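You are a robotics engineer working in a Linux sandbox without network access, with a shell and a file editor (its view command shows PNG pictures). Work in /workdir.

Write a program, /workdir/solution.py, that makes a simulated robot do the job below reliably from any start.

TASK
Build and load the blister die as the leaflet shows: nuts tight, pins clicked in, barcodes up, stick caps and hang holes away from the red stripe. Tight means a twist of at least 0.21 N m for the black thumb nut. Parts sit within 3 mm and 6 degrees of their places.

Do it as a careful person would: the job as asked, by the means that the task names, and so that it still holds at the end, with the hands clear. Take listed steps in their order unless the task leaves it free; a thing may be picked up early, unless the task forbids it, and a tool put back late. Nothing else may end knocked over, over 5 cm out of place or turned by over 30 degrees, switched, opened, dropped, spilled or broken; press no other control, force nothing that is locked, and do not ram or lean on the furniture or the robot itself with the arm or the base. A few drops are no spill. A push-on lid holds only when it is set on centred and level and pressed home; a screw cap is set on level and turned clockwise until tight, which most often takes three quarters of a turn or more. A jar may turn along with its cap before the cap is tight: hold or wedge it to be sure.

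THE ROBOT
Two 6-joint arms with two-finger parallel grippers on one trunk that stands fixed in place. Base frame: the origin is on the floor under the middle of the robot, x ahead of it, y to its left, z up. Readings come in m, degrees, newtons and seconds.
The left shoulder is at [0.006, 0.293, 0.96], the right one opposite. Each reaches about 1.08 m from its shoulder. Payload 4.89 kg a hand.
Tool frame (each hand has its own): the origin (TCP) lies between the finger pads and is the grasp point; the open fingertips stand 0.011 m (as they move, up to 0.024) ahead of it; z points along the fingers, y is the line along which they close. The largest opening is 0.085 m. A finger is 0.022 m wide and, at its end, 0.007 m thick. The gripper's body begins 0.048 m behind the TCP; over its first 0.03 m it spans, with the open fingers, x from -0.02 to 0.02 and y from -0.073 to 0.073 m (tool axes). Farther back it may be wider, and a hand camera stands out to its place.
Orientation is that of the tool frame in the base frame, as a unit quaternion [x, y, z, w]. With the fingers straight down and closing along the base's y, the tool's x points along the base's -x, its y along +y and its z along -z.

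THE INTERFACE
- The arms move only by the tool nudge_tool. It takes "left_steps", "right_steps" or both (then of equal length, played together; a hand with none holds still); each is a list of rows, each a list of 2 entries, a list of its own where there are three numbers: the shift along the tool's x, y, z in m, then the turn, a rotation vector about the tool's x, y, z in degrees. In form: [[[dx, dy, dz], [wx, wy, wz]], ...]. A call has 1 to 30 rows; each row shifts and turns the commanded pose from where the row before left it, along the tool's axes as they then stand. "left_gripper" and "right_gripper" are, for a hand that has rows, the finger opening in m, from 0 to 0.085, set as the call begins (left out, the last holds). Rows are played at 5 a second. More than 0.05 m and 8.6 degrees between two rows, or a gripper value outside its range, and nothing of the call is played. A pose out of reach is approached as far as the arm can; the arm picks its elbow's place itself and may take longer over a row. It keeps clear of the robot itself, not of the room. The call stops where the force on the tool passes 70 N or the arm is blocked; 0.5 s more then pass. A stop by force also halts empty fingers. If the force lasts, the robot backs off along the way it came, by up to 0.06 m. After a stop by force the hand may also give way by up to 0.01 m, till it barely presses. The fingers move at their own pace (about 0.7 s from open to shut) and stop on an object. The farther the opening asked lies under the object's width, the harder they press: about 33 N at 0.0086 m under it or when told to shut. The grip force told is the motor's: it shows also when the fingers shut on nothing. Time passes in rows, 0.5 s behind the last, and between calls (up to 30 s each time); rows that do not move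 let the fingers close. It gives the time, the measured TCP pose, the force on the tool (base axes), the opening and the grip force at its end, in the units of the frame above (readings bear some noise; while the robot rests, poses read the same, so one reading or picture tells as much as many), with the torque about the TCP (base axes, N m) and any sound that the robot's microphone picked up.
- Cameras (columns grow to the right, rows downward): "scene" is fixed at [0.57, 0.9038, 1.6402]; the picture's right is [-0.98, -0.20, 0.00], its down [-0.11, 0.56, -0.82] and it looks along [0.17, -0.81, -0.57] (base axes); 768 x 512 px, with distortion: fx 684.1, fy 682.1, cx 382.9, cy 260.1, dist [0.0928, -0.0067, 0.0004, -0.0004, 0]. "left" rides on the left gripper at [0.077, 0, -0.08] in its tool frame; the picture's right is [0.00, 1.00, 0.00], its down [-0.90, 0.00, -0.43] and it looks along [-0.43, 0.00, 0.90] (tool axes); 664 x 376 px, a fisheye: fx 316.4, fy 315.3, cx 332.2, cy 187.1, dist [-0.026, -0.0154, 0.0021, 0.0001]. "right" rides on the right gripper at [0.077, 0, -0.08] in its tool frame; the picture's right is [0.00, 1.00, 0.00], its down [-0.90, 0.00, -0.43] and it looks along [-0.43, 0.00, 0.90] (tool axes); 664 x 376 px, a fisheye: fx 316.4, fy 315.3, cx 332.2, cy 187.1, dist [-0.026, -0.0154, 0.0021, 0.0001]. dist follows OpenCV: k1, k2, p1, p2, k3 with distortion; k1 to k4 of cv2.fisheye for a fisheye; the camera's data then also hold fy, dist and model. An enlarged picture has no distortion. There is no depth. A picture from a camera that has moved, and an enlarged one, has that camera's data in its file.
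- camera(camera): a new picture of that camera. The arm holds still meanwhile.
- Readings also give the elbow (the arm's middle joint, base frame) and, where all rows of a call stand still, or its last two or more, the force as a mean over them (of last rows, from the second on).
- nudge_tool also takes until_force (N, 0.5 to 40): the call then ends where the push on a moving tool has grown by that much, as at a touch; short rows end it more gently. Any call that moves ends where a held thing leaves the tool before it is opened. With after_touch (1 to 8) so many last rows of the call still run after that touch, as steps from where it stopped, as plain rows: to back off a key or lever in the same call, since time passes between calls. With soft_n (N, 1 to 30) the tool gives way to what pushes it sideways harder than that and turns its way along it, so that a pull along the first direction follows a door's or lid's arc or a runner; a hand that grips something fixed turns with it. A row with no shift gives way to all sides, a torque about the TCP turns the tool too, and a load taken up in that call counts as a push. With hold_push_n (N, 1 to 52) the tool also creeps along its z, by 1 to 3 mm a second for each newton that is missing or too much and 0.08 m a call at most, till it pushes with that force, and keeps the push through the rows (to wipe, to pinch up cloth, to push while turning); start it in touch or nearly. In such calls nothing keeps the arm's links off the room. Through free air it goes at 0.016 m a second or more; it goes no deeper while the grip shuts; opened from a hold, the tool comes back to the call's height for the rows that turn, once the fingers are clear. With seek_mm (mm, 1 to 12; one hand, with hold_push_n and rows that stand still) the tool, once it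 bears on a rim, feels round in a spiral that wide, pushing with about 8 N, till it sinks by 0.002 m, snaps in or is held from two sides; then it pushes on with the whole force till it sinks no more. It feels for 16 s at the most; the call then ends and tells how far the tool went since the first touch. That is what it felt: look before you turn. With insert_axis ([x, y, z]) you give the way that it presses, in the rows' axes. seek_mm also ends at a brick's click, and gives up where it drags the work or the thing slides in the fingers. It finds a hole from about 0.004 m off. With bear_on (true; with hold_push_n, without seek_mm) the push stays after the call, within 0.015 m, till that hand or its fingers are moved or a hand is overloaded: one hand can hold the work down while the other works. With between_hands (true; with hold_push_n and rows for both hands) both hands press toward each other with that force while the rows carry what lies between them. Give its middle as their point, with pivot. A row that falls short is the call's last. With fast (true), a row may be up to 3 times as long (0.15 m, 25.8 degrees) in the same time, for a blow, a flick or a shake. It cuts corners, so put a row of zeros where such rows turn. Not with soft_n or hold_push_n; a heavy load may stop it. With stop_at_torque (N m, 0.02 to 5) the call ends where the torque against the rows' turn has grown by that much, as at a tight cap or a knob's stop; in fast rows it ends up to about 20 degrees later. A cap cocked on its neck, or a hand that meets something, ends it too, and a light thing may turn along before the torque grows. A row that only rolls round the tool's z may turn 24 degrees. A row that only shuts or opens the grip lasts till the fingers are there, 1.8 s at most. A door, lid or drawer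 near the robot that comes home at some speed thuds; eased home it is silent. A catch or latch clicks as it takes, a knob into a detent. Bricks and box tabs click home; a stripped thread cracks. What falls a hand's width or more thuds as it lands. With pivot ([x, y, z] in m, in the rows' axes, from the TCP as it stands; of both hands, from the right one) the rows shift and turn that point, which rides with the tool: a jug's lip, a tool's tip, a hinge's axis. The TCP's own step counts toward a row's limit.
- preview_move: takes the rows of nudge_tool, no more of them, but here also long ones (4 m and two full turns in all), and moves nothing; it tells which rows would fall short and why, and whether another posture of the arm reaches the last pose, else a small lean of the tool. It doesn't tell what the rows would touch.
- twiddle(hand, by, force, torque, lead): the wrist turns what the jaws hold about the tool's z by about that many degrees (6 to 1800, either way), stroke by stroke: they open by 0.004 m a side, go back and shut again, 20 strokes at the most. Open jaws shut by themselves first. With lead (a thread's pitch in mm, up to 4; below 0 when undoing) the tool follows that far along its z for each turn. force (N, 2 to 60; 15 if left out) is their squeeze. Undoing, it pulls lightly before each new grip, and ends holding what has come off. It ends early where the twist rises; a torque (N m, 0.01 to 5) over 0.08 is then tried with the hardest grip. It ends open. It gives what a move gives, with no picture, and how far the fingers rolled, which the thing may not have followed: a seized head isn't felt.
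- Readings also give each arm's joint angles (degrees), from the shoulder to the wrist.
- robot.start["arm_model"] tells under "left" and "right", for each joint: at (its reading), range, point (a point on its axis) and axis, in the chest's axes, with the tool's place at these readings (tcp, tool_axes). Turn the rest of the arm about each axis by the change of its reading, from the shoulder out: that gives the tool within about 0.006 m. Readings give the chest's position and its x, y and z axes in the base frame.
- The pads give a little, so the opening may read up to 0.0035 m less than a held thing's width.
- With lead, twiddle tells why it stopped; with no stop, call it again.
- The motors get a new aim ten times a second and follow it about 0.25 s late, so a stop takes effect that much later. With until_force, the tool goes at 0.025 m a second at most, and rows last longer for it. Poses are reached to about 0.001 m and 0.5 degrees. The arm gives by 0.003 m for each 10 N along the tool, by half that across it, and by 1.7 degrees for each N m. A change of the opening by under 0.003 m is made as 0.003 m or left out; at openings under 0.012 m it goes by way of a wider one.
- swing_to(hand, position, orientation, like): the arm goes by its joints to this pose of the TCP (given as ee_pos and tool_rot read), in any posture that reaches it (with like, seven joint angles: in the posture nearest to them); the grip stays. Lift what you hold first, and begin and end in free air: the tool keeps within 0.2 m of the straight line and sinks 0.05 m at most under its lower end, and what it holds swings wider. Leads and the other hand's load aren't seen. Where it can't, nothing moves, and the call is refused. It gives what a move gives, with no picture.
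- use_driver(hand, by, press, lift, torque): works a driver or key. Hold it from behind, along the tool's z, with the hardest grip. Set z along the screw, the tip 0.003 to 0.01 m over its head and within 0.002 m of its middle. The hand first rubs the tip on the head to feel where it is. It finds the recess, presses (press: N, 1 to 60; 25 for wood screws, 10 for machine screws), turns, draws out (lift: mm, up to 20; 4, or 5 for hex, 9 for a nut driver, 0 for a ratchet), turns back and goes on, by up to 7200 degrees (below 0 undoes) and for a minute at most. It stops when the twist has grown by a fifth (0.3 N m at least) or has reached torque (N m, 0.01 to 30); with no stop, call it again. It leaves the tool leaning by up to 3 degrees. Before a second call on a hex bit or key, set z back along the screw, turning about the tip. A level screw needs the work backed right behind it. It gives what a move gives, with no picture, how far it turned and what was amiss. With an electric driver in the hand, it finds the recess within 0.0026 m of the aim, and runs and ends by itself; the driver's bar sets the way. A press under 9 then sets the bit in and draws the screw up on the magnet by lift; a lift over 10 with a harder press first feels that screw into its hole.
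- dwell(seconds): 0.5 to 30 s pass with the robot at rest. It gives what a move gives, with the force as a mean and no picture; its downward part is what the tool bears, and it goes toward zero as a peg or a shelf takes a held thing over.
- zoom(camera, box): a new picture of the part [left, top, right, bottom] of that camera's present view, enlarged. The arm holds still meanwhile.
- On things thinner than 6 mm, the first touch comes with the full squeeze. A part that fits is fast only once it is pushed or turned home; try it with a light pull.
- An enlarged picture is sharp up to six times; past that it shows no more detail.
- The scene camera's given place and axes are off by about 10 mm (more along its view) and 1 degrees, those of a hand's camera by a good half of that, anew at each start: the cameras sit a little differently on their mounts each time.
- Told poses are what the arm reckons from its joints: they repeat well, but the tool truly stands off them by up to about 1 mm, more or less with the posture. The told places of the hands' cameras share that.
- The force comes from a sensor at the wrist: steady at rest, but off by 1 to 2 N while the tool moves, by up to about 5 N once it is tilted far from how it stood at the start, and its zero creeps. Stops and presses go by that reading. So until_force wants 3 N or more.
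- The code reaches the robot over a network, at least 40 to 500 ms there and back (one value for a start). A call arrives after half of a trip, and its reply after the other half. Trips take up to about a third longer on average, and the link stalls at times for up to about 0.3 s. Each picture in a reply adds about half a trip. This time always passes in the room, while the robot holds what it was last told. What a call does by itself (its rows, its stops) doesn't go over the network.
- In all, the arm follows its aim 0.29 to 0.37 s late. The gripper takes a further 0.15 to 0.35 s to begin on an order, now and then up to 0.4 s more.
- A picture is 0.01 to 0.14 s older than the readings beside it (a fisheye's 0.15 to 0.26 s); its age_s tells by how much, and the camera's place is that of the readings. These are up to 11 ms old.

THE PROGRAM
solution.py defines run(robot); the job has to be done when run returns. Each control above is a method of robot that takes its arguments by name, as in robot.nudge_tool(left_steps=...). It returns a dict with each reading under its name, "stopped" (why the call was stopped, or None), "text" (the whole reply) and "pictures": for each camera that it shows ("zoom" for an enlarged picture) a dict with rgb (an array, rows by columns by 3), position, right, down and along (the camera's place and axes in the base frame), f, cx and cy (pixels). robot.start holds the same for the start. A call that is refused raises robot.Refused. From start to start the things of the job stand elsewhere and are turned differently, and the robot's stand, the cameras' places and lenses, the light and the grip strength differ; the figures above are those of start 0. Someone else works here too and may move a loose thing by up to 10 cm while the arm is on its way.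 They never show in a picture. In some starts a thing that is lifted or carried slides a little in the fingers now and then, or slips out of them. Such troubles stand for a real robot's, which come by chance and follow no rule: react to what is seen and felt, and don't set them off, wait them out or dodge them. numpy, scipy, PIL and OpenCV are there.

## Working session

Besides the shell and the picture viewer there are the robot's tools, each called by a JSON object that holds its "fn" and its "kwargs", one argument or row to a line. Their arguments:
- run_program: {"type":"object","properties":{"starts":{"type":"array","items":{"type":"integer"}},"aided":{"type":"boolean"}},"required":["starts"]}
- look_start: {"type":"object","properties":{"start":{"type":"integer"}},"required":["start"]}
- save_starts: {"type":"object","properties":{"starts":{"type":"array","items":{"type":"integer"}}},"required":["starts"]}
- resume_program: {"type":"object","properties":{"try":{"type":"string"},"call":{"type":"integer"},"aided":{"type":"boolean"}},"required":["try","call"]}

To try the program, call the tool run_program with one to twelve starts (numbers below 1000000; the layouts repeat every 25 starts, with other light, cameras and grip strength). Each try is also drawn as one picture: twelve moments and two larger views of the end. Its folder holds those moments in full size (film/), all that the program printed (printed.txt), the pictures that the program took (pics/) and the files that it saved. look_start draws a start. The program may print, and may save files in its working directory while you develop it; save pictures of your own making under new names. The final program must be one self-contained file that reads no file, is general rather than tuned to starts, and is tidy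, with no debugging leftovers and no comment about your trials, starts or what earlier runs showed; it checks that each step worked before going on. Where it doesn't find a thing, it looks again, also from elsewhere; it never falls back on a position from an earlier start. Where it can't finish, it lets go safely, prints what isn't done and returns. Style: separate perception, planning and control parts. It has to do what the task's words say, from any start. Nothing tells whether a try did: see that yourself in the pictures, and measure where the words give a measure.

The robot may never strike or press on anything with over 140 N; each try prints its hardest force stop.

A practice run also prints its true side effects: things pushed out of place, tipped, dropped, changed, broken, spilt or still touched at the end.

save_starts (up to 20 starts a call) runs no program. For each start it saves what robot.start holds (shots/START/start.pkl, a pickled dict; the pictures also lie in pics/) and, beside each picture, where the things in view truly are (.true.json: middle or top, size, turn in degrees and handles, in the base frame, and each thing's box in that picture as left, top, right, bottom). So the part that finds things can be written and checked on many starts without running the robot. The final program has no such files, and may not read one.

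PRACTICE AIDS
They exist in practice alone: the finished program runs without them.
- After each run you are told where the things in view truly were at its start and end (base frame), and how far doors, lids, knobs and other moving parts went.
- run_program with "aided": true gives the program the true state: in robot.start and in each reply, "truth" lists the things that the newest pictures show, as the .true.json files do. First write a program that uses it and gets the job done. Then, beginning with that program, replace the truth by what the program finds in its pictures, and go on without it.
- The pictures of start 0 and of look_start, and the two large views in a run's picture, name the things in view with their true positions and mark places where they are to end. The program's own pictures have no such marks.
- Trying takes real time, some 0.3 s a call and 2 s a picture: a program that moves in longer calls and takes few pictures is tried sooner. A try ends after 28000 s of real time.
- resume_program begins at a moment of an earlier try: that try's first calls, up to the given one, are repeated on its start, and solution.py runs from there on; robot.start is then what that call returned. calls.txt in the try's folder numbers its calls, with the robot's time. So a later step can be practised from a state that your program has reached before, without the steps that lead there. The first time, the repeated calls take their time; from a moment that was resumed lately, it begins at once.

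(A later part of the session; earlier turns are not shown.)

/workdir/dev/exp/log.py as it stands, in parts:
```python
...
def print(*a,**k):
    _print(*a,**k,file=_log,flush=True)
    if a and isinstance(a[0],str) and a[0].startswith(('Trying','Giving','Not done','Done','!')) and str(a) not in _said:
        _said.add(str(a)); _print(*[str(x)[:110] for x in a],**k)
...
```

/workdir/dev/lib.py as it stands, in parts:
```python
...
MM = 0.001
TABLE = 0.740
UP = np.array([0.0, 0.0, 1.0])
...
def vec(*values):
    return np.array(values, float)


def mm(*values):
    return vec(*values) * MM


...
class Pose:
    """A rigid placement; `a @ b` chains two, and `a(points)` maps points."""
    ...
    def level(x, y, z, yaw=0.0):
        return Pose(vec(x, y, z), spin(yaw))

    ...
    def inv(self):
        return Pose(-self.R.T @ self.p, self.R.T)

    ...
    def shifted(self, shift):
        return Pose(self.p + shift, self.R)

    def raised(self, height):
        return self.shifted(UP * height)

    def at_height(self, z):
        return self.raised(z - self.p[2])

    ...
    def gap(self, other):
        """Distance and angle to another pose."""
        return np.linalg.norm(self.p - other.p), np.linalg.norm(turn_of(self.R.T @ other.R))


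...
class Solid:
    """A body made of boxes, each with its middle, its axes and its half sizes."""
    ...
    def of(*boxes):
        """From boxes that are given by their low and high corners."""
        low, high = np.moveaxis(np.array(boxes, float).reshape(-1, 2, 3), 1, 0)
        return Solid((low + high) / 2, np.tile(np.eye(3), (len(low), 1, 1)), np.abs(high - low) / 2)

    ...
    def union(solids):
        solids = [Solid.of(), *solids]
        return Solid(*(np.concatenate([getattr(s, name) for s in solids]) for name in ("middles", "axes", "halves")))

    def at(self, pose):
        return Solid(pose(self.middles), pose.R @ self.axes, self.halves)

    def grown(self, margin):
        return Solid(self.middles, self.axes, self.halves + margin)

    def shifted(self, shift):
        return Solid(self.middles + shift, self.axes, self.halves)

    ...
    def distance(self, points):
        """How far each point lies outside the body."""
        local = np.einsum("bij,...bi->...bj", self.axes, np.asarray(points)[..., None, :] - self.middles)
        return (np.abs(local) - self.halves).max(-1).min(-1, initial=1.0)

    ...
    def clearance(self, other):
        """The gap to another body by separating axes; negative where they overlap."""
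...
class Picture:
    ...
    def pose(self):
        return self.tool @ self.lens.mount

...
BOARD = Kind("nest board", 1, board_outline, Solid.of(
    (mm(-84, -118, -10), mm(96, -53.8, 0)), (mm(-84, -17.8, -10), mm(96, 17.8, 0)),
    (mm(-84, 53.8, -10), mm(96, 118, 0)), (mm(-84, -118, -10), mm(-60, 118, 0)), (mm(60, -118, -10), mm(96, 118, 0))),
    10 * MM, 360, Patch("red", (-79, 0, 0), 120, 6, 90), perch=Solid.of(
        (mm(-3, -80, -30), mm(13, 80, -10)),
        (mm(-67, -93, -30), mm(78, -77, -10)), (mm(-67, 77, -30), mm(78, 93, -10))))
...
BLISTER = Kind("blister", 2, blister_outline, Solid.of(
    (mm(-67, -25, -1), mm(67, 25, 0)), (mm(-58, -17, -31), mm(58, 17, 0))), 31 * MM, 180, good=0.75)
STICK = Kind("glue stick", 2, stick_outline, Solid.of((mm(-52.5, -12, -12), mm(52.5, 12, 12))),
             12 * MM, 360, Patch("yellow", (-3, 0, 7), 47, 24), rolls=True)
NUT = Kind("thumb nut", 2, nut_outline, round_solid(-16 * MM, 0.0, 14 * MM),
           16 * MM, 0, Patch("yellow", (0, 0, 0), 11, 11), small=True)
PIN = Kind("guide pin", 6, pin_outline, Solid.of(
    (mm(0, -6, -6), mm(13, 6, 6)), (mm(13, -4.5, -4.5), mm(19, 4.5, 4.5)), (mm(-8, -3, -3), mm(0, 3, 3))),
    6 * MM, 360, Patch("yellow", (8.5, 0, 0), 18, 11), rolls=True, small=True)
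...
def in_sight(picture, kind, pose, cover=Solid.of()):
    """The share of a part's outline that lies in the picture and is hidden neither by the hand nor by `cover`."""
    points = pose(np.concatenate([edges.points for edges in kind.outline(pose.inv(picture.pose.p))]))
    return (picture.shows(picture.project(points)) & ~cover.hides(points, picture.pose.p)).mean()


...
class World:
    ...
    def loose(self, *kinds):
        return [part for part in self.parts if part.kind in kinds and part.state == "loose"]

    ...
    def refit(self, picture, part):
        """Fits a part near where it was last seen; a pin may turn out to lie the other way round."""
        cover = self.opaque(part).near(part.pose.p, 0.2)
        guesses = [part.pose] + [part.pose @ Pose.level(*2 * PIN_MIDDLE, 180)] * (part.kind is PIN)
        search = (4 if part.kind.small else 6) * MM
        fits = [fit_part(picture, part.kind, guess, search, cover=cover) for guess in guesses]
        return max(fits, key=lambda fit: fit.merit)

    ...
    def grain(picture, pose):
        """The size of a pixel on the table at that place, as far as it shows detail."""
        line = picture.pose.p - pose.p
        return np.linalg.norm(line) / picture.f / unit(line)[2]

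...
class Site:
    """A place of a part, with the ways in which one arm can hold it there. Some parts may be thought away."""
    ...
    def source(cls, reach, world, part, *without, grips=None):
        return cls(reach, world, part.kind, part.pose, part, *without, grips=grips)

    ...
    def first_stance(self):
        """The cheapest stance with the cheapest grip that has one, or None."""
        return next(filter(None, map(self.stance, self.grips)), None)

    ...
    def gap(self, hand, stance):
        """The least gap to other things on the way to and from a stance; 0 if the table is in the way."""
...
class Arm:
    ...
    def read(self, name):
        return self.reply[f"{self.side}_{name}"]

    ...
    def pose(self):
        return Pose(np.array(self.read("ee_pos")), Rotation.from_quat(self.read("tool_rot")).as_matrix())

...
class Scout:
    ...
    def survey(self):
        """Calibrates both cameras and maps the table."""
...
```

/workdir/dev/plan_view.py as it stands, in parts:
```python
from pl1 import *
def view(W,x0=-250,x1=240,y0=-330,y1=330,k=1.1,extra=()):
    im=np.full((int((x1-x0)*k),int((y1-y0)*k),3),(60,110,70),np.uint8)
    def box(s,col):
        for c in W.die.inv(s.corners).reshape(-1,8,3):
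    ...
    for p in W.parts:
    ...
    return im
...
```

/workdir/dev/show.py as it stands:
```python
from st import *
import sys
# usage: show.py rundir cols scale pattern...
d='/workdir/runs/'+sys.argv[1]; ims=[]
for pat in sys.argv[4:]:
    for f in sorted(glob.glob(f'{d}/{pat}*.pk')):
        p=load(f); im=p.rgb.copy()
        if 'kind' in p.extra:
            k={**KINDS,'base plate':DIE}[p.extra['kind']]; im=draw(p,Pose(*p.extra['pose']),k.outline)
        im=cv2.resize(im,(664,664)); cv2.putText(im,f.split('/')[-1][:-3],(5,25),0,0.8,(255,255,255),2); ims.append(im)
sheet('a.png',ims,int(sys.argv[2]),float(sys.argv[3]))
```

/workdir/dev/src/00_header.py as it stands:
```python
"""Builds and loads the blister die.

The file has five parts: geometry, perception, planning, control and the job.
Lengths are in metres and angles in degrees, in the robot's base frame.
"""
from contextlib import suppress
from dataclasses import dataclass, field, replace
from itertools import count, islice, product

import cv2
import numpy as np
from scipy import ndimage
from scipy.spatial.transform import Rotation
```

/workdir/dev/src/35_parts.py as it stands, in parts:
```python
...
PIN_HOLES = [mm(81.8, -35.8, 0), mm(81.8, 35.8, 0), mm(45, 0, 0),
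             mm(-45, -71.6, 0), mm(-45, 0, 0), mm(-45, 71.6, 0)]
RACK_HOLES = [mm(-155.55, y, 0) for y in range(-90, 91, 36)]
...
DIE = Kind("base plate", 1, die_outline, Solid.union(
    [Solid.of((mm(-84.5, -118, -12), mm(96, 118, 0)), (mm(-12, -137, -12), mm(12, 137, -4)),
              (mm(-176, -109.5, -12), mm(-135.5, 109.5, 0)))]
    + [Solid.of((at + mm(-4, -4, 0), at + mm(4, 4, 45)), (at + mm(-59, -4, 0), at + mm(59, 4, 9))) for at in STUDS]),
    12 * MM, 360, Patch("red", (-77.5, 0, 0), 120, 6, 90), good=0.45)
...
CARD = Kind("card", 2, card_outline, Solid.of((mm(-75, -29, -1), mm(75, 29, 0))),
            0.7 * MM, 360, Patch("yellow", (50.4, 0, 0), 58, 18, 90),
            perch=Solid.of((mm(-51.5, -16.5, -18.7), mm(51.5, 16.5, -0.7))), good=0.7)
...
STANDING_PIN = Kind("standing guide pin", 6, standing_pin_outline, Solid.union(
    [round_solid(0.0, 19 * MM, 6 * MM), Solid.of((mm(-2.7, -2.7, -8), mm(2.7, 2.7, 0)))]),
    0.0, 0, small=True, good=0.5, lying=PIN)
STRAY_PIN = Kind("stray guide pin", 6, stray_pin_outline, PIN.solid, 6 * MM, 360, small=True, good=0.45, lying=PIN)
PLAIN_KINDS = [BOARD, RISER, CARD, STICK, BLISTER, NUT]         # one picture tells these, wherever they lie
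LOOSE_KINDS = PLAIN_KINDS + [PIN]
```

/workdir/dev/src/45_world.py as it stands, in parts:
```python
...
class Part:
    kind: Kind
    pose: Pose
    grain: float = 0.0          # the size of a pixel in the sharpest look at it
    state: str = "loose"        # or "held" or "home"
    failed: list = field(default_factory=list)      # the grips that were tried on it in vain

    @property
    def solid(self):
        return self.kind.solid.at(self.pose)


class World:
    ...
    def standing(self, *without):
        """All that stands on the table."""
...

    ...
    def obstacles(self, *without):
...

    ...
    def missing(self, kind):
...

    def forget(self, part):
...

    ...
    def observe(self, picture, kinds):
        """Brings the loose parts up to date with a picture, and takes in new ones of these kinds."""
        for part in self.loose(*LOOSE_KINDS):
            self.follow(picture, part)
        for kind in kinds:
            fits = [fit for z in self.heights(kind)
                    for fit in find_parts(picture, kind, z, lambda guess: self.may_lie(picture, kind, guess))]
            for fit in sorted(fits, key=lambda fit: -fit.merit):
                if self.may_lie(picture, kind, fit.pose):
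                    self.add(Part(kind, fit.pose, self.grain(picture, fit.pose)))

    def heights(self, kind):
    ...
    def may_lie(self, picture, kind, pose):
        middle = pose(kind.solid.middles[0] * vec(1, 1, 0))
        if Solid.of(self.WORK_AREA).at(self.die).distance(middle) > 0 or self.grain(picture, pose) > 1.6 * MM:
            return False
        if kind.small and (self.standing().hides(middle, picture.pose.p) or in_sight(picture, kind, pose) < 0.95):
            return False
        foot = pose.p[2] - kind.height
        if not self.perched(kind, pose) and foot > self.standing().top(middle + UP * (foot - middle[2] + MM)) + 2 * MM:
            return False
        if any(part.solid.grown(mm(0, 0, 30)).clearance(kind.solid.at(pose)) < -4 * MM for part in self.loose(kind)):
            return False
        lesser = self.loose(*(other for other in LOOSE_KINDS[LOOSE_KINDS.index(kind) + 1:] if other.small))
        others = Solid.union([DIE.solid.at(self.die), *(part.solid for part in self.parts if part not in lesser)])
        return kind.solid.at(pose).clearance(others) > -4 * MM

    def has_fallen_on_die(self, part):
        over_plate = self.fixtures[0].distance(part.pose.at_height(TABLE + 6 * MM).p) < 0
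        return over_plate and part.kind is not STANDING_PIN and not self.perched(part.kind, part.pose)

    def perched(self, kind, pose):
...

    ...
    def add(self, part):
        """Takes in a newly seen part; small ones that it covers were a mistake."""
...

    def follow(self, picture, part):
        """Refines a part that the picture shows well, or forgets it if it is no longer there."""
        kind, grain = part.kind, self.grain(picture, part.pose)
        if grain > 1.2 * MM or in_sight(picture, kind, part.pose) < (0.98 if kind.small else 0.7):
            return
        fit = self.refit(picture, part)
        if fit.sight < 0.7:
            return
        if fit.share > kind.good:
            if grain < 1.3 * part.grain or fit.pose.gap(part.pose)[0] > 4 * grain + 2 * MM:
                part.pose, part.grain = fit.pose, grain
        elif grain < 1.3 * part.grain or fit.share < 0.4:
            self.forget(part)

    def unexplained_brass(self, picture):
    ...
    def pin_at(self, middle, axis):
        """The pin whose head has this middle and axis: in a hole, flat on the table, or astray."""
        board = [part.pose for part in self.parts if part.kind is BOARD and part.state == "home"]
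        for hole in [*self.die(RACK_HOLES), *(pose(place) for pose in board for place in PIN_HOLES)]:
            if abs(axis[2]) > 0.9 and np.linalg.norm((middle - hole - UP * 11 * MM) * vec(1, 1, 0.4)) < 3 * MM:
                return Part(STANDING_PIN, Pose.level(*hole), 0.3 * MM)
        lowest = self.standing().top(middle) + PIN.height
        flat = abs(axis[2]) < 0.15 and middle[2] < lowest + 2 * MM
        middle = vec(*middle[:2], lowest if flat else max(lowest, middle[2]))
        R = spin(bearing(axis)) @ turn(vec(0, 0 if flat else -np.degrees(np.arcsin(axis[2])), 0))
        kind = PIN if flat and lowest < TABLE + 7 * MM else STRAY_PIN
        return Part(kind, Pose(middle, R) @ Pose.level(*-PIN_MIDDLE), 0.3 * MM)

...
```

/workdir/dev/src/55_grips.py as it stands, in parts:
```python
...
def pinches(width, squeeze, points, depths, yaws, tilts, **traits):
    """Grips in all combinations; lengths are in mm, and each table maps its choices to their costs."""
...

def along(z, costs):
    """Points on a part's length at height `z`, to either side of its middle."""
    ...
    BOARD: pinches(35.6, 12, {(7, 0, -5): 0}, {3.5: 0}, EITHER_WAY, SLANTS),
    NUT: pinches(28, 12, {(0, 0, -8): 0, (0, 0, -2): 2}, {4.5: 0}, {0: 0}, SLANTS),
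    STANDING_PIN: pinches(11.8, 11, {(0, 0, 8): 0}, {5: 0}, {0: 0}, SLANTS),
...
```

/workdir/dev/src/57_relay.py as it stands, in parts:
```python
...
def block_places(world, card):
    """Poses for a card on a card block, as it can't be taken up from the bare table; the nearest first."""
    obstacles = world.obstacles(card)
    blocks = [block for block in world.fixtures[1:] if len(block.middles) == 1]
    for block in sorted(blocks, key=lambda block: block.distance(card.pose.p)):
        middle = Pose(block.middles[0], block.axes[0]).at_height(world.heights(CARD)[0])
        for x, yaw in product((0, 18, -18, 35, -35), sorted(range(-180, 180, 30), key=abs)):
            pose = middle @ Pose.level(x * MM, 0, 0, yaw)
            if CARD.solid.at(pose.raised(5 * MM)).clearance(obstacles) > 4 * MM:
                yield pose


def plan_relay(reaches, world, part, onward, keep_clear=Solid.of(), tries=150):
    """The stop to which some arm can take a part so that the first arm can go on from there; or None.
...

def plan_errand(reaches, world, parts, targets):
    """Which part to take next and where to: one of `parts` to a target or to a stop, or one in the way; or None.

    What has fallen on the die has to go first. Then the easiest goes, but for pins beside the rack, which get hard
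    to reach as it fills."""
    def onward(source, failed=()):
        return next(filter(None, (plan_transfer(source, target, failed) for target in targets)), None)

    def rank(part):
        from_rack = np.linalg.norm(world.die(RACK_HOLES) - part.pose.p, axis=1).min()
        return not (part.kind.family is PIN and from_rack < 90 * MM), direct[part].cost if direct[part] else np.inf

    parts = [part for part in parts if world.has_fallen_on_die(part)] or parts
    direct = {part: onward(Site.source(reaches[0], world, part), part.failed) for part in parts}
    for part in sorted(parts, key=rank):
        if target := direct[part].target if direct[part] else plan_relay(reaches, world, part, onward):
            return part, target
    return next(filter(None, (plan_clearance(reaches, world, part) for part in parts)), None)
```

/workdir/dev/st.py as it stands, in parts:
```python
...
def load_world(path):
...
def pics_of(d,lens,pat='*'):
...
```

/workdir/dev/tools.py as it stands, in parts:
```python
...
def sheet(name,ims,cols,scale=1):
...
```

```bash
cd /workdir/dev; cat pl1.py | head -60; cat > t13.py <<'E'
from plan_view import *
from st import load_world
ims=[]
for f in ['022_start58/survey','022_start58/t0669','022_start59/survey','022_start59/t0637']:
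    W,_=load_world(f'/workdir/runs/{f}.st')
    im=view(W,y0=-520,y1=520,k=0.9); cv2.putText(im,f,(5,30),0,1,(255,255,255),2); ims.append(im)
    print(f,[(p.kind.name[:7],*(W.die.inv(p.pose.p)*1000).round().astype(int).tolist()) for p in W.parts if p.state=='loose' and p.kind in (STICK,NUT,BOARD)])
sheet('a.png',ims,2,0.75)
E
python3 t13.py
```

```text
from ev1 import *
import time,sys
START=pickle.load(open('/workdir/shots/0/start.pkl','rb'))
class A:
    def __init__(s,side): s.reach=Reach(START,side); s.side=side
R,L=A('right'),A('left')
DIES={s:(x,y) for (x,y),ss in {(.855,-.2):(0,1,3,9,16,17,19,21,22,23),(.805,-.25):(2,4,5,7,11,12,14,20),(.805,-.2):(6,8,13,15,24),(.805,-.3):(10,),(.905,-.2):(18,)}.items() for s in ss}
def truth_world(s):
    W=World(Pose.level(*DIES[s],0.752))
    for k,P in truth_of(s):
        if k is BOARD: P=P@Pose.level(-0.006,0,0)
        if k.perch: P=P.at_height(W.heights(k)[0])
        W.parts.append(Part(k,P))
        if k.perch: W.fixtures.append(k.perch.at(P))
    wall = Solid.of((mm(0,-220,0), mm(200,220,300)))
    far=max([W.die.inv(q.solid.corners)[:,0].max() for q in W.parts if abs(W.die.inv(q.pose.p)[1])<0.2]+[0.16])+0.01
    W.backdrop=wall.at(W.die@Pose(vec(far,0,-0.012),turn(vec(0,18,0))))
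    return W
SEATS=[(PIN,None) for h in RACK_HOLES]+[(RISER,Pose.level(*(h+mm(0,0,24)))) for h in STUDS]+[(BOARD,Pose.level(0,0,0.034))]+[(NUT,Pose.level(*(h+mm(0,0,58)))) for h in STUDS]\
  +[(STANDING_PIN,Pose.level(*(h+mm(0,0,34)))) for h in PIN_HOLES]+[(BLISTER,Pose.level(*(h+mm(0,0,42)))) for h in NESTS]+[(STICK,Pose.level(*(h+mm(0,0,41)))) for h in NESTS]+[(CARD,Pose.level(*(h+mm(0,0,41.8)))) for h in NESTS]
def simulate(W):
    out=[]; holes=list(RACK_HOLES)
    for kind,seat in SEATS:
        goals=[W.die@seat] if seat else [W.die@Pose(h+mm(0,0,3.5),PIN_UPRIGHT.R) for h in holes]
        n=kind.name.split()[-1][:3]
        for tries in range(5):
            parts=W.loose(kind)
            if not parts: break
            tg=[Site.seat(R.reach,W,kind,g) for g in goals]; t=time.time()
            e=plan_errand([R.reach,L.reach],W,parts,tg); dt=time.time()-t
            if e is None:
                p=parts[0]; out.append(f'{n}[FAIL {(W.die.inv(p.pose.p)*1000).round()[:2]} {p.pose.yaw:.0f} {dt:.0f}s]'); k=0; break
            p,tgt=e; tr=plan_transfer(Site.source(tgt.reach,W,p),tgt)
            if tr.pick.exit.any(): out.append(f'{n}exit{(tr.pick.exit*1000).round()}')
            if tgt in tg:
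                k=tg.index(tgt)
                if tr.cost>4.5: out.append(f'{n}{tr.cost:.1f}')
                break
            out.append(f'{n}[{p.kind.name[:5] if p.kind is not kind else ""}{"r" if tgt.reach is R.reach else "l"}{tr.cost:.1f} {dt:.0f}s]'); p.pose=tgt.pose
        if not parts: continue
        p.pose=goals[k]; p.state='home'
        if kind is PIN: holes.pop(k); p.kind=STANDING_PIN; p.pose=Pose(goals[k].p-mm(0,0,3.5),np.eye(3)); p.state='loose'
        if kind is STANDING_PIN:
            st=Site.source(R.reach,W,p,grips=PRESSES).first_stance()
            if not st or st.tool.lean>1: out.append(f'press{st.tool.lean:.0f}' if st else 'pressFAIL')
        if kind is NUT:
            p.pose=p.pose.raised(-0.008); tool=p.pose@pinch(mm(0,0,-8),4.5*MM,28*MM,0,0); m=R.reach.margin(tool.raised(HOVER))
            if m<0.01: out.append(f'nutreach{m*1000:.0f}')
        if kind in(BLISTER,STICK,CARD): p.pose=p.pose.raised({BLISTER:-0.007,STICK:-0.024,CARD:-0.006}[kind])
    return out
if __name__=='__main__':
  for s in map(int,sys.argv[1:]):
    W=truth_world(s); t0=time.time(); out=simulate(W)
    print(s,W.die.p[:2],'%.0fs'%(time.time()-t0),' '.join(out),flush=True)
022_start58/survey [('glue st', 51, 283, 0), ('thumb n', -82, 154, 4), ('thumb n', -151, 234, 4), ('glue st', -153, -446, 0), ('glue st', 18, -436, 0), ('nest bo', 63, 319, 18)]
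022_start58/t0669 [('glue st', 51, 283, 0), ('thumb n', -82, 154, 4), ('thumb n', -151, 234, 4), ('glue st', -153, -446, 0), ('glue st', 18, -436, 0), ('nest bo', 63, 319, 18)]
022_start59/survey [('thumb n', -194, 150, 4), ('thumb n', 110, 39, 4), ('glue st', -91, -385, 0), ('glue st', -96, -523, 0), ('nest bo', 81, 353, 18)]
022_start59/t0637 [('thumb n', 110, 39, 4), ('glue st', -91, -385, 0), ('glue st', -96, -523, 0)]
```

View /workdir/out/a.png

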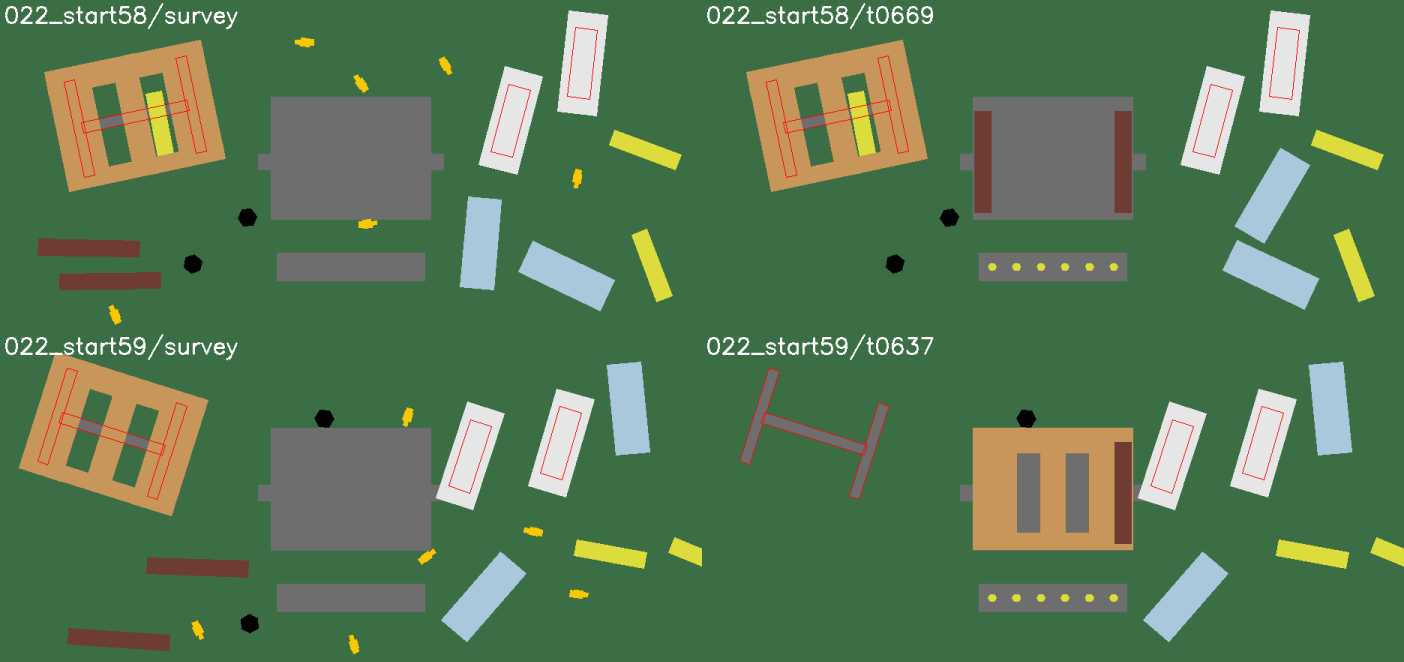

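```bash
cd /workdir/dev; python3 show.py 022_start71 4 0.5 115 116 118 119 121 122; cp ../out/a.png ../out/b.png; python3 - <<'E'
from st import *
W,lens=load_world('/workdir/runs/022_start58/survey.st')
ps=pics_of('/workdir/runs/022_start58',lens)
bl=[p for p in W.parts if p.kind is BLISTER]
for i,p in enumerate(ps[:60],1):
    for b in bl:
        if W.grain(p,b.pose)<1.2e-3 and in_sight(p,BLISTER,b.pose)>0.7:
            f=W.refit(p,b); print(i,(W.die.inv(b.pose.p)*1000).round(),'%.2f %.2f'%(f.share,f.sight),round(f.pose.gap(b.pose)[0]*1000,1),round(W.grain(p,b.pose)*1000,2),round(b.grain*1000,2))
g=[p for p in W.parts if p.kind is STICK][0]
for i,p in enumerate(ps[:25],1):
    if in_sight(p,STICK,g.pose)>0.3:
        f=W.refit(p,g); print('ghost',i,'%.2f %.2f'%(f.share,f.sight),round(W.grain(p,g.pose)*1000,2))
E
```

```text
1 [-120. -192.   19.] 0.74 1.00 0.3 1.19 0.85
2 [-120. -192.   19.] 0.88 1.00 0.5 1.11 0.85
9 [-120. -192.   19.] 0.89 0.93 0.5 1.15 0.85
10 [-120. -192.   19.] 1.00 1.00 0.0 0.85 0.85
10 [-169. -320.   19.] 1.00 1.00 1.0 0.82 0.99
11 [-169. -320.   19.] 1.00 1.00 0.0 0.98 0.99
22 [-120. -192.   19.] 0.74 0.96 1.2 1.06 0.85
23 [-120. -192.   19.] 1.00 0.97 1.4 0.89 0.85
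29 [-120. -192.   19.] 1.00 1.00 0.2 0.94 0.85
29 [-169. -320.   19.] 0.73 0.90 1.4 0.82 0.99
51 [-120. -192.   19.] 0.96 1.00 1.0 0.8 0.85
51 [-169. -320.   19.] 1.00 1.00 3.9 0.73 0.99
ghost 1 0.43 0.42 1.55
ghost 2 0.00 0.08 1.56
ghost 15 0.47 0.42 1.52
ghost 16 0.32 0.55 1.44
ghost 17 0.36 0.62 0.97
ghost 18 0.33 0.60 0.86
ghost 19 0.75 0.07 1.41
```

View /workdir/out/b.png

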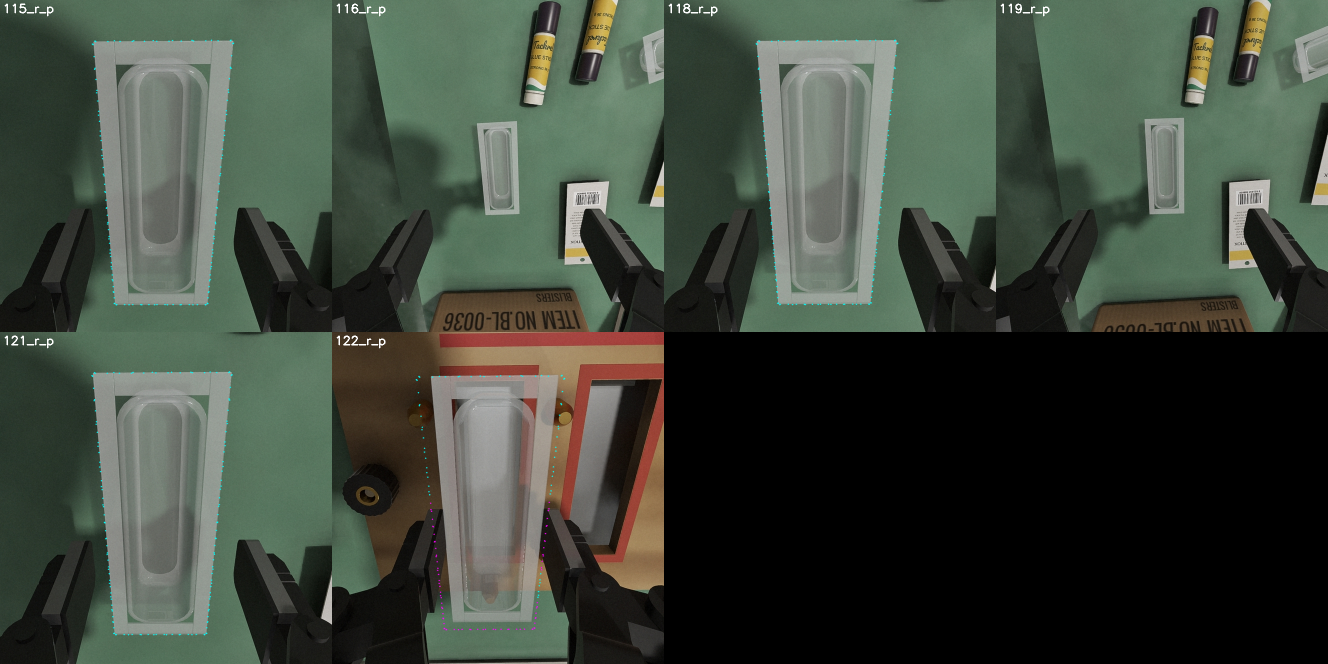

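```bash
cd /workdir/dev; ls ../runs/022_start68/*.st | xargs -n1 basename | tr '\n' ' '; cat > t13.py <<'E'
from plan_view import *
from st import load_world
W,_=load_world('/workdir/runs/022_start68/t0477.st')
im=view(W,y0=-520,y1=520,k=1.1,x1=300)
for c in W.die.inv(W.backdrop.corners).reshape(-1,8,3):
    c=c[c[:,2]<0]
    uv=np.stack([(520-c[:,1]*1000)*1.1,(300-c[:,0]*1000)*1.1],1).astype(np.int32); cv2.polylines(im,[cv2.convexHull(uv)],True,(255,255,255))
sheet('a.png',[im],1,0.9)
for p in W.loose(PIN): print(W.die.inv(p.pose.p),p.pose.yaw,[bool(Site.source(a.reach,W,p).first_stance()) for a in (R,L)])
print(W.die.p)
E
python3 t13.py; sed -n '/= click_in_pin True 1245/,$p' ../runs/022_start68/log.txt | grep "^take\|^lay\|^=" | cut -c1-120 | head -20
```

```text
survey.st t0091.st t0149.st t0222.st t0292.st t0370.st t0471.st t0477.st t0515.st t0546.st t0655.st t0852.st t1003.st t1054.st t1105.st t1156.st t1245.st t1403.st t1534.st t1567.st t1602.st t1638.st t1675.st t1709.st t1742.st t1746.st [ 0.0041  0.2819 -0.006 ] -88.49274780382699 [False, False]
[ 0.9056 -0.2009  0.752 ]
= click_in_pin True 1245.9 pic 109
take guide pin right t=1256.7 pic=111 at [-105.  -27.   -6.] yaw -115 lean 0 w 25.6 cost 3.5+0.0 
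lay down at [-175. -175.   -6.]
take guide pin right t=1314.2 pic=119 at [-167. -184.   -6.] yaw 149 lean 20 w 11.8 cost 0.2+0.1 
take standing guide pin right t=1350.5 pic=122 at [-156.  -89.    0.] yaw 0 lean 0 w 11.8 cost 0.0+1.0 
= click_in_pin True 1403.9 pic 124
take guide pin left t=1419.5 pic=126 at [  4. 281.  -6.] yaw -89 lean 10 w 27.2 cost 2.9+0.0 
lay down at [-150.  200.   -6.]
take guide pin right t=1456.4 pic=128 at [-156.  201.   -6.] yaw -89 lean 20 w 11.8 cost 0.2+0.4 
take standing guide pin right t=1496.2 pic=131 at [-156.  -89.    0.] yaw 0 lean 0 w 11.8 cost 0.0+1.0 
= click_in_pin True 1534.6 pic 133
take blister right t=1544.8 pic=135 at [ -94. -213.   19.] yaw 19 lean 0 w 50.0 cost 0.0+0.2 
= load_blister True 1567.1 pic 137
take blister right t=1578.6 pic=139 at [-100. -403.   19.] yaw 78 lean 0 w 50.0 cost 0.0+0.4 
= load_blister True 1602.6 pic 141
take glue stick right t=1613.8 pic=143 at [-193. -458.    0.] yaw 76 lean 0 w 24.0 cost 0.0+0.6 
= load_stick True 1638.9 pic 145
take glue stick right t=1651.7 pic=147 at [  10. -447.    0.] yaw -160 lean 0 w 24.0 cost 0.0+0.8 
= load_stick True 1675.9 pic 149
take card right t=1686.5 pic=151 at [  51. -359.    7.] yaw -1 lean 0 w 58.0 cost 0.0+0.5 
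```

View /workdir/out/a.png

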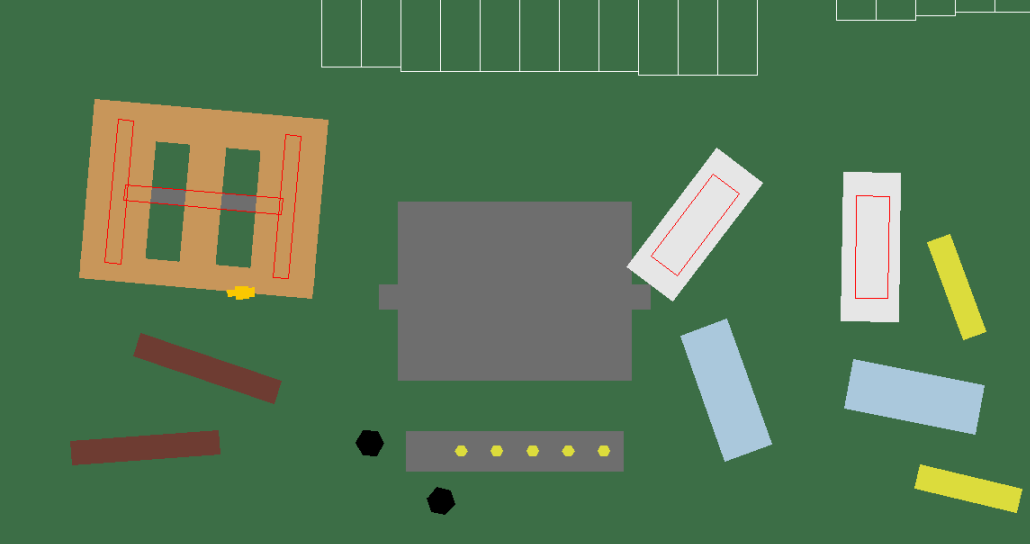

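```bash
cd /workdir/dev/src; python3 - <<'E'
import re
def sub(f,a,b):
    s=open(f).read(); assert s.count(a)==1,(f,a,s.count(a)); open(f,'w').write(s.replace(a,b))
# world: evidence for parts
sub('45_world.py','''    grain: float = 0.0          # the size of a pixel in the sharpest look at it
''','''    grain: float = 0.0          # the size of a pixel in the sharpest look at it
    credit: float = 1.0         # how well the latest pictures bore it out
''')
sub('45_world.py','''        """Brings the loose parts up to date with a picture, and takes in new ones of these kinds."""
        for part in self.loose(*LOOSE_KINDS):
            self.follow(picture, part)
        for kind in kinds:
''','''        """Brings the loose parts up to date with a picture, and takes in new ones of these kinds."""
        doubtful = [part for part in self.loose(*LOOSE_KINDS) if not self.follow(picture, part)]
        self.parts = [part for part in self.parts if part not in doubtful]
        for kind in kinds:
''')
sub('45_world.py','''                    self.add(Part(kind, fit.pose, self.grain(picture, fit.pose)))
''','''                    self.add(Part(kind, fit.pose, self.grain(picture, fit.pose), fit.merit))
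        self.parts += [part for part in doubtful if part.solid.clearance(self.standing()) > -4 * MM]
        for part in sorted(self.loose(*LOOSE_KINDS), key=lambda part: part.credit):
            if part.credit < 0.35 or self.missing(part.kind) < 0:
                self.forget(part)
''')
sub('45_world.py','''        """Refines a part that the picture shows well, or forgets it if it is no longer there."""
        kind, grain = part.kind, self.grain(picture, part.pose)
        if grain > 1.2 * MM or in_sight(picture, kind, part.pose) < (0.98 if kind.small else 0.7):
            return
        fit = self.refit(picture, part)
        if fit.sight < 0.7:
            return
        if fit.share > kind.good:
            if grain < 1.3 * part.grain or fit.pose.gap(part.pose)[0] > 4 * grain + 2 * MM:
                part.pose, part.grain = fit.pose, grain
        elif grain < 1.3 * part.grain or fit.share < 0.4:
            self.forget(part)
''','''        """Refines a part if the picture shows it well; returns False if the picture should show it and doesn't."""
        kind, grain = part.kind, self.grain(picture, part.pose)
        if grain > 1.2 * MM or in_sight(picture, kind, part.pose) < (0.98 if kind.small else 0.7):
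            return True
        fit = self.refit(picture, part)
        if fit.sight < (0.7 if kind.small else 0.55):
            return True
        part.credit = (part.credit + fit.share) / 2
        news = grain < 1.3 * part.grain or fit.pose.gap(part.pose)[0] > 4 * grain + 2 * MM
        if news and fit.share > kind.good and fit.sight > 0.7:
            part.pose, part.grain = fit.pose, grain
        return fit.share > kind.good
''')
sub('45_world.py','''        others = Solid.union([DIE.solid.at(self.die), *(part.solid for part in self.parts if part not in lesser)])
        return kind.solid.at(pose).clearance(others) > -4 * MM
''','''        blocks = [block.grown(-3 * MM) for block in self.fixtures[1:]]
        others = Solid.union([self.fixtures[0], *blocks, *(part.solid for part in self.parts if part not in lesser)])
        return kind.solid.at(pose).clearance(others) > -4 * MM
''')
sub('45_world.py','''    def has_fallen_on_die(self, part):
        over_plate = self.fixtures[0].distance(part.pose.at_height(TABLE + 6 * MM).p) < 0
        return over_plate and part.kind is not STANDING_PIN and not self.perched(part.kind, part.pose)
''','''    def is_on_die(self, part):
        return BUILT_DIE.distance(self.die.inv(part.pose.p)) < 0 and not self.perched(part.kind, part.pose)

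    def once_built(self):
        """The world as it will be with the die built and the rest left where it is."""
        world = copy(self)
        world.backdrop = Solid.union([self.backdrop, BUILT_DIE.grown(3 * MM).at(self.die)])
        return world
''')
sub('45_world.py','''        for hole in [*self.die(RACK_HOLES), *(pose(place) for pose in board for place in PIN_HOLES)]:
            if abs(axis[2]) > 0.9 and np.linalg.norm((middle - hole - UP * 11 * MM) * vec(1, 1, 0.4)) < 3 * MM:
                return Part(STANDING_PIN, Pose.level(*hole), 0.3 * MM)
''','''        holes = [(hole, "loose") for hole in self.die(RACK_HOLES)]
        for hole, state in holes + [(pose(place), "home") for pose in board for place in PIN_HOLES]:
            if abs(axis[2]) > 0.9 and np.linalg.norm((middle - hole - UP * 11 * MM) * vec(1, 1, 0.4)) < 3 * MM:
                return Part(STANDING_PIN, Pose.level(*hole), 0.3 * MM, state=state)
''')
sub('00_header.py','from dataclasses','from copy import copy\nfrom dataclasses')
sub('35_parts.py','''PLAIN_KINDS = [''','''BUILT_DIE = Solid.of((mm(-84.5, -118, 0), mm(96, 118, 68)))
PLAIN_KINDS = [''')
sub('57_relay.py','world.has_fallen_on_die(part)','world.is_on_die(part)')
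sub('57_relay.py','''    obstacles = world.obstacles(card)
    blocks =''','''    obstacles = world.obstacles(card)
    parts = Solid.union(part.solid for part in world.parts if part is not card)
    blocks =''')
sub('57_relay.py','''            if CARD.solid.at(pose.raised(5 * MM)).clearance(obstacles) > 4 * MM:
''','''            solid = CARD.solid.at(pose)
            if min(solid.clearance(parts), solid.shifted(UP * 5 * MM).clearance(obstacles)) > 4 * MM:
''')
sub('57_relay.py','''def plan_errand(''','''def plan_rescue(reaches, world):
    """A part that the built die would keep the hands from, and a stop for it farther off; or None."""
    future, room = world.once_built(), BUILT_DIE.grown(35 * MM).at(world.die)
    for part in world.loose(*PLAIN_KINDS):
        if not any(Site.source(reach, future, part).first_stance() for reach in reaches):
            if part.solid.clearance(room) < 0 and (stop := plan_relay(reaches, world, part, Site.first_stance, room)):
                return part, stop
    return None


def plan_errand(''')
sub('55_grips.py','NUT: pinches(28, 12, {(0, 0, -8): 0, (0, 0, -2): 2},','NUT: pinches(28, 12, {(0, 0, -8): 0, (0, 0, -2): 2, **along(-8, {5: 3})},')
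E
grep -n "Part(" *.py ../exp/dbg.py ../st.py ../dry.py ../pl1.py; sed -n 1,200p ../dry.py
```

```text
45_world.py:75:                    self.add(Part(kind, fit.pose, self.grain(picture, fit.pose), fit.merit))
45_world.py:164:                return Part(STANDING_PIN, Pose.level(*hole), 0.3 * MM, state=state)
45_world.py:170:        return Part(kind, Pose(middle, R) @ Pose.level(*-PIN_MIDDLE), 0.3 * MM)
80_job.py:68:        part = Part(kind, seat, state="home")
../exp/dbg.py:24:    W.parts=[Part(KINDS[n],Pose(*p),g,s) for n,p,g,s in d['parts']]; W.fixtures=[Solid(*s) for s in d['fixtures']]; W.backdrop=Solid(*d['backdrop'])
../st.py:5:    W.parts=[Part(KINDS[n],Pose(*p),g,s) for n,p,g,s in d['parts']]; W.fixtures=[Solid(*s) for s in d['fixtures']]; W.backdrop=Solid(*d['backdrop'])
../dry.py:32:        else: s.hidden.append(Part(kind,L.origin.levelled))
../dry.py:36:    def survey(): job.bench.left.move(job.bench.parking(job.bench.left)); W=job.bench.world=truth_world(seed%25); n=Part(NUT,W.die@Pose.level(-0.1,-0.3,0.004)); n.pose=next(table_places(W,n)); W.parts+=[n]*W.missing(NUT)
../pl1.py:13:        W.parts.append(Part(k,P))
"""Kinematic dry run of the whole job on truth layouts, with perception stubbed out."""
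from pl1 import *
import copy,random,traceback
class Fake:
    class Refused(Exception): pass
    def __init__(s):
        s.start=START; s.t=0; s.width=None; s.twist=0; s.calls=0; s.snap=False
        s.P={k:Pose(np.array(START[k+'_ee_pos']),Rotation.from_quat(START[k+'_tool_rot']).as_matrix()) for k in ('left','right')}; s.o={k:0.085 for k in s.P}; s.g={k:0 for k in s.P}
    def nudge_tool(s,**k):
        side='left' if 'left_steps' in k else 'right'; rows=k[side+'_steps']; assert 1<=len(rows)<=30
        for d,w in rows:
            assert np.linalg.norm(d)<=0.05 and (np.linalg.norm(w)<=8.6 or np.linalg.norm(w[:2])<1e-3 and abs(w[2])<=24),(d,w)
            s.P[side]=s.P[side]@Pose(np.array(d),turn(np.array(w)))
            if s.job.world and s.job.bench.arm.side==side:
                b=s.job.bench; gap=Solid.of(*hand_boxes(s.o[side])).at(s.P[side]).clearance(Solid.union([b.world.table,b.world.obstacles(*[p for p in b.world.parts if p.solid.distance(s.P[side].p)<0.03])]))
                if gap<-0.002: s.hits.append((round(s.t),round(gap*1000)))
        if side+'_gripper' in k:
            o=k[side+'_gripper']
            if s.width and o<s.width: s.o[side],s.g[side]=s.width,30
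            else: s.o[side],s.g[side]=o,0
        s.t+=0.2*len(rows)+0.9; s.calls+=1
        if s.g[side] and s.job.bench.load and random.random()<s.slip: s.g[side]=0; s.o[side]=0.001; s.width=None; s.drop(s.job.bench.load.part)
        r=dict(START,time=s.t,stopped=None,text='heard: snap' if s.o[side]==0 else '')
        for q in s.P:
            r[q+'_ee_pos']=s.P[q].p; r[q+'_tool_rot']=Rotation.from_matrix(s.P[q].R).as_quat(); r[q+'_grip_width']=s.o[q]; r[q+'_finger_force']=s.g[q]; r[q+'_ft_torque']=[0,0,0.5*(s.g[q]>0)]
        return r
    def drop(s,part):
        L=s.job.bench.load; kind=part.kind
        if kind.family is PIN and random.random()<0.7:
            p=(s.job.arm.pose@L.held).p if s.job.bench.arm is s.job.arm else L.origin.p; a=heading(random.uniform(0,360))
            q=s.job.world.pin_at(vec(*p[:2],s.job.world.standing().top(vec(*p[:2],0.8))+0.006),a); s.hidden.append(q); print('   drop at',(s.job.world.die.inv(q.pose.p)*1000).round(),q.kind.name)
        else: s.hidden.append(Part(kind,L.origin.levelled))
    def preview_move(s,**k): return dict(text='every row is in reach')
def dry(seed,slip=0.0):
    random.seed(seed); r=Fake(); r.slip=slip; r.hidden=[]; r.hits=[]; job=r.job=Job(r)
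    def survey(): job.bench.left.move(job.bench.parking(job.bench.left)); W=job.bench.world=truth_world(seed%25); n=Part(NUT,W.die@Pose.level(-0.1,-0.3,0.004)); n.pose=next(table_places(W,n)); W.parts+=[n]*W.missing(NUT)
    job.scout.survey=survey
    Arm.look=lambda a,points=None: type('P',(),dict(tool=a.pose,pose=a.pose@a.lens.mount,f=1000))()
    def refit(W,p,part): return Fit(part.pose,float(part in W.parts),1.0)
    World.refit=refit; lib.fit_load=lambda p,k,pose,sq: pose
    def observe(W,p,k): W.parts+=r.hidden; r.hidden.clear()
    World.observe=observe; World.unexplained_brass=lambda W,p: []
    def shut(c,part,stance,f=_shut): r.width=stance.grip.width; f(c,part,stance)
    def regrip(j,*a,f=_regrip): r.width=0.0275; return f(j,*a)
    def let_go(c,*a,f=_let): r.width=None; return f(c,*a)
    def tighten(j,*a,f=_tight): f(j,*a); r.width=None
    Carrier.shut_on,Job.regrip,Carrier.let_go,Job.tighten=shut,regrip,let_go,tighten
    t0=time.time(); undone=job.work(); job.persist(job.bench.park)
    print(seed,'undone',undone[:1],f'sim {r.t:.0f}s calls {r.calls} cpu {time.time()-t0:.0f}s hits',r.hits[:6],flush=True)
_shut,_regrip,_let,_tight=Carrier.shut_on,Job.regrip,Carrier.let_go,Job.tighten
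if __name__=='__main__':
    for s in map(int,sys.argv[2:]): dry(s,float(sys.argv[1]))
```

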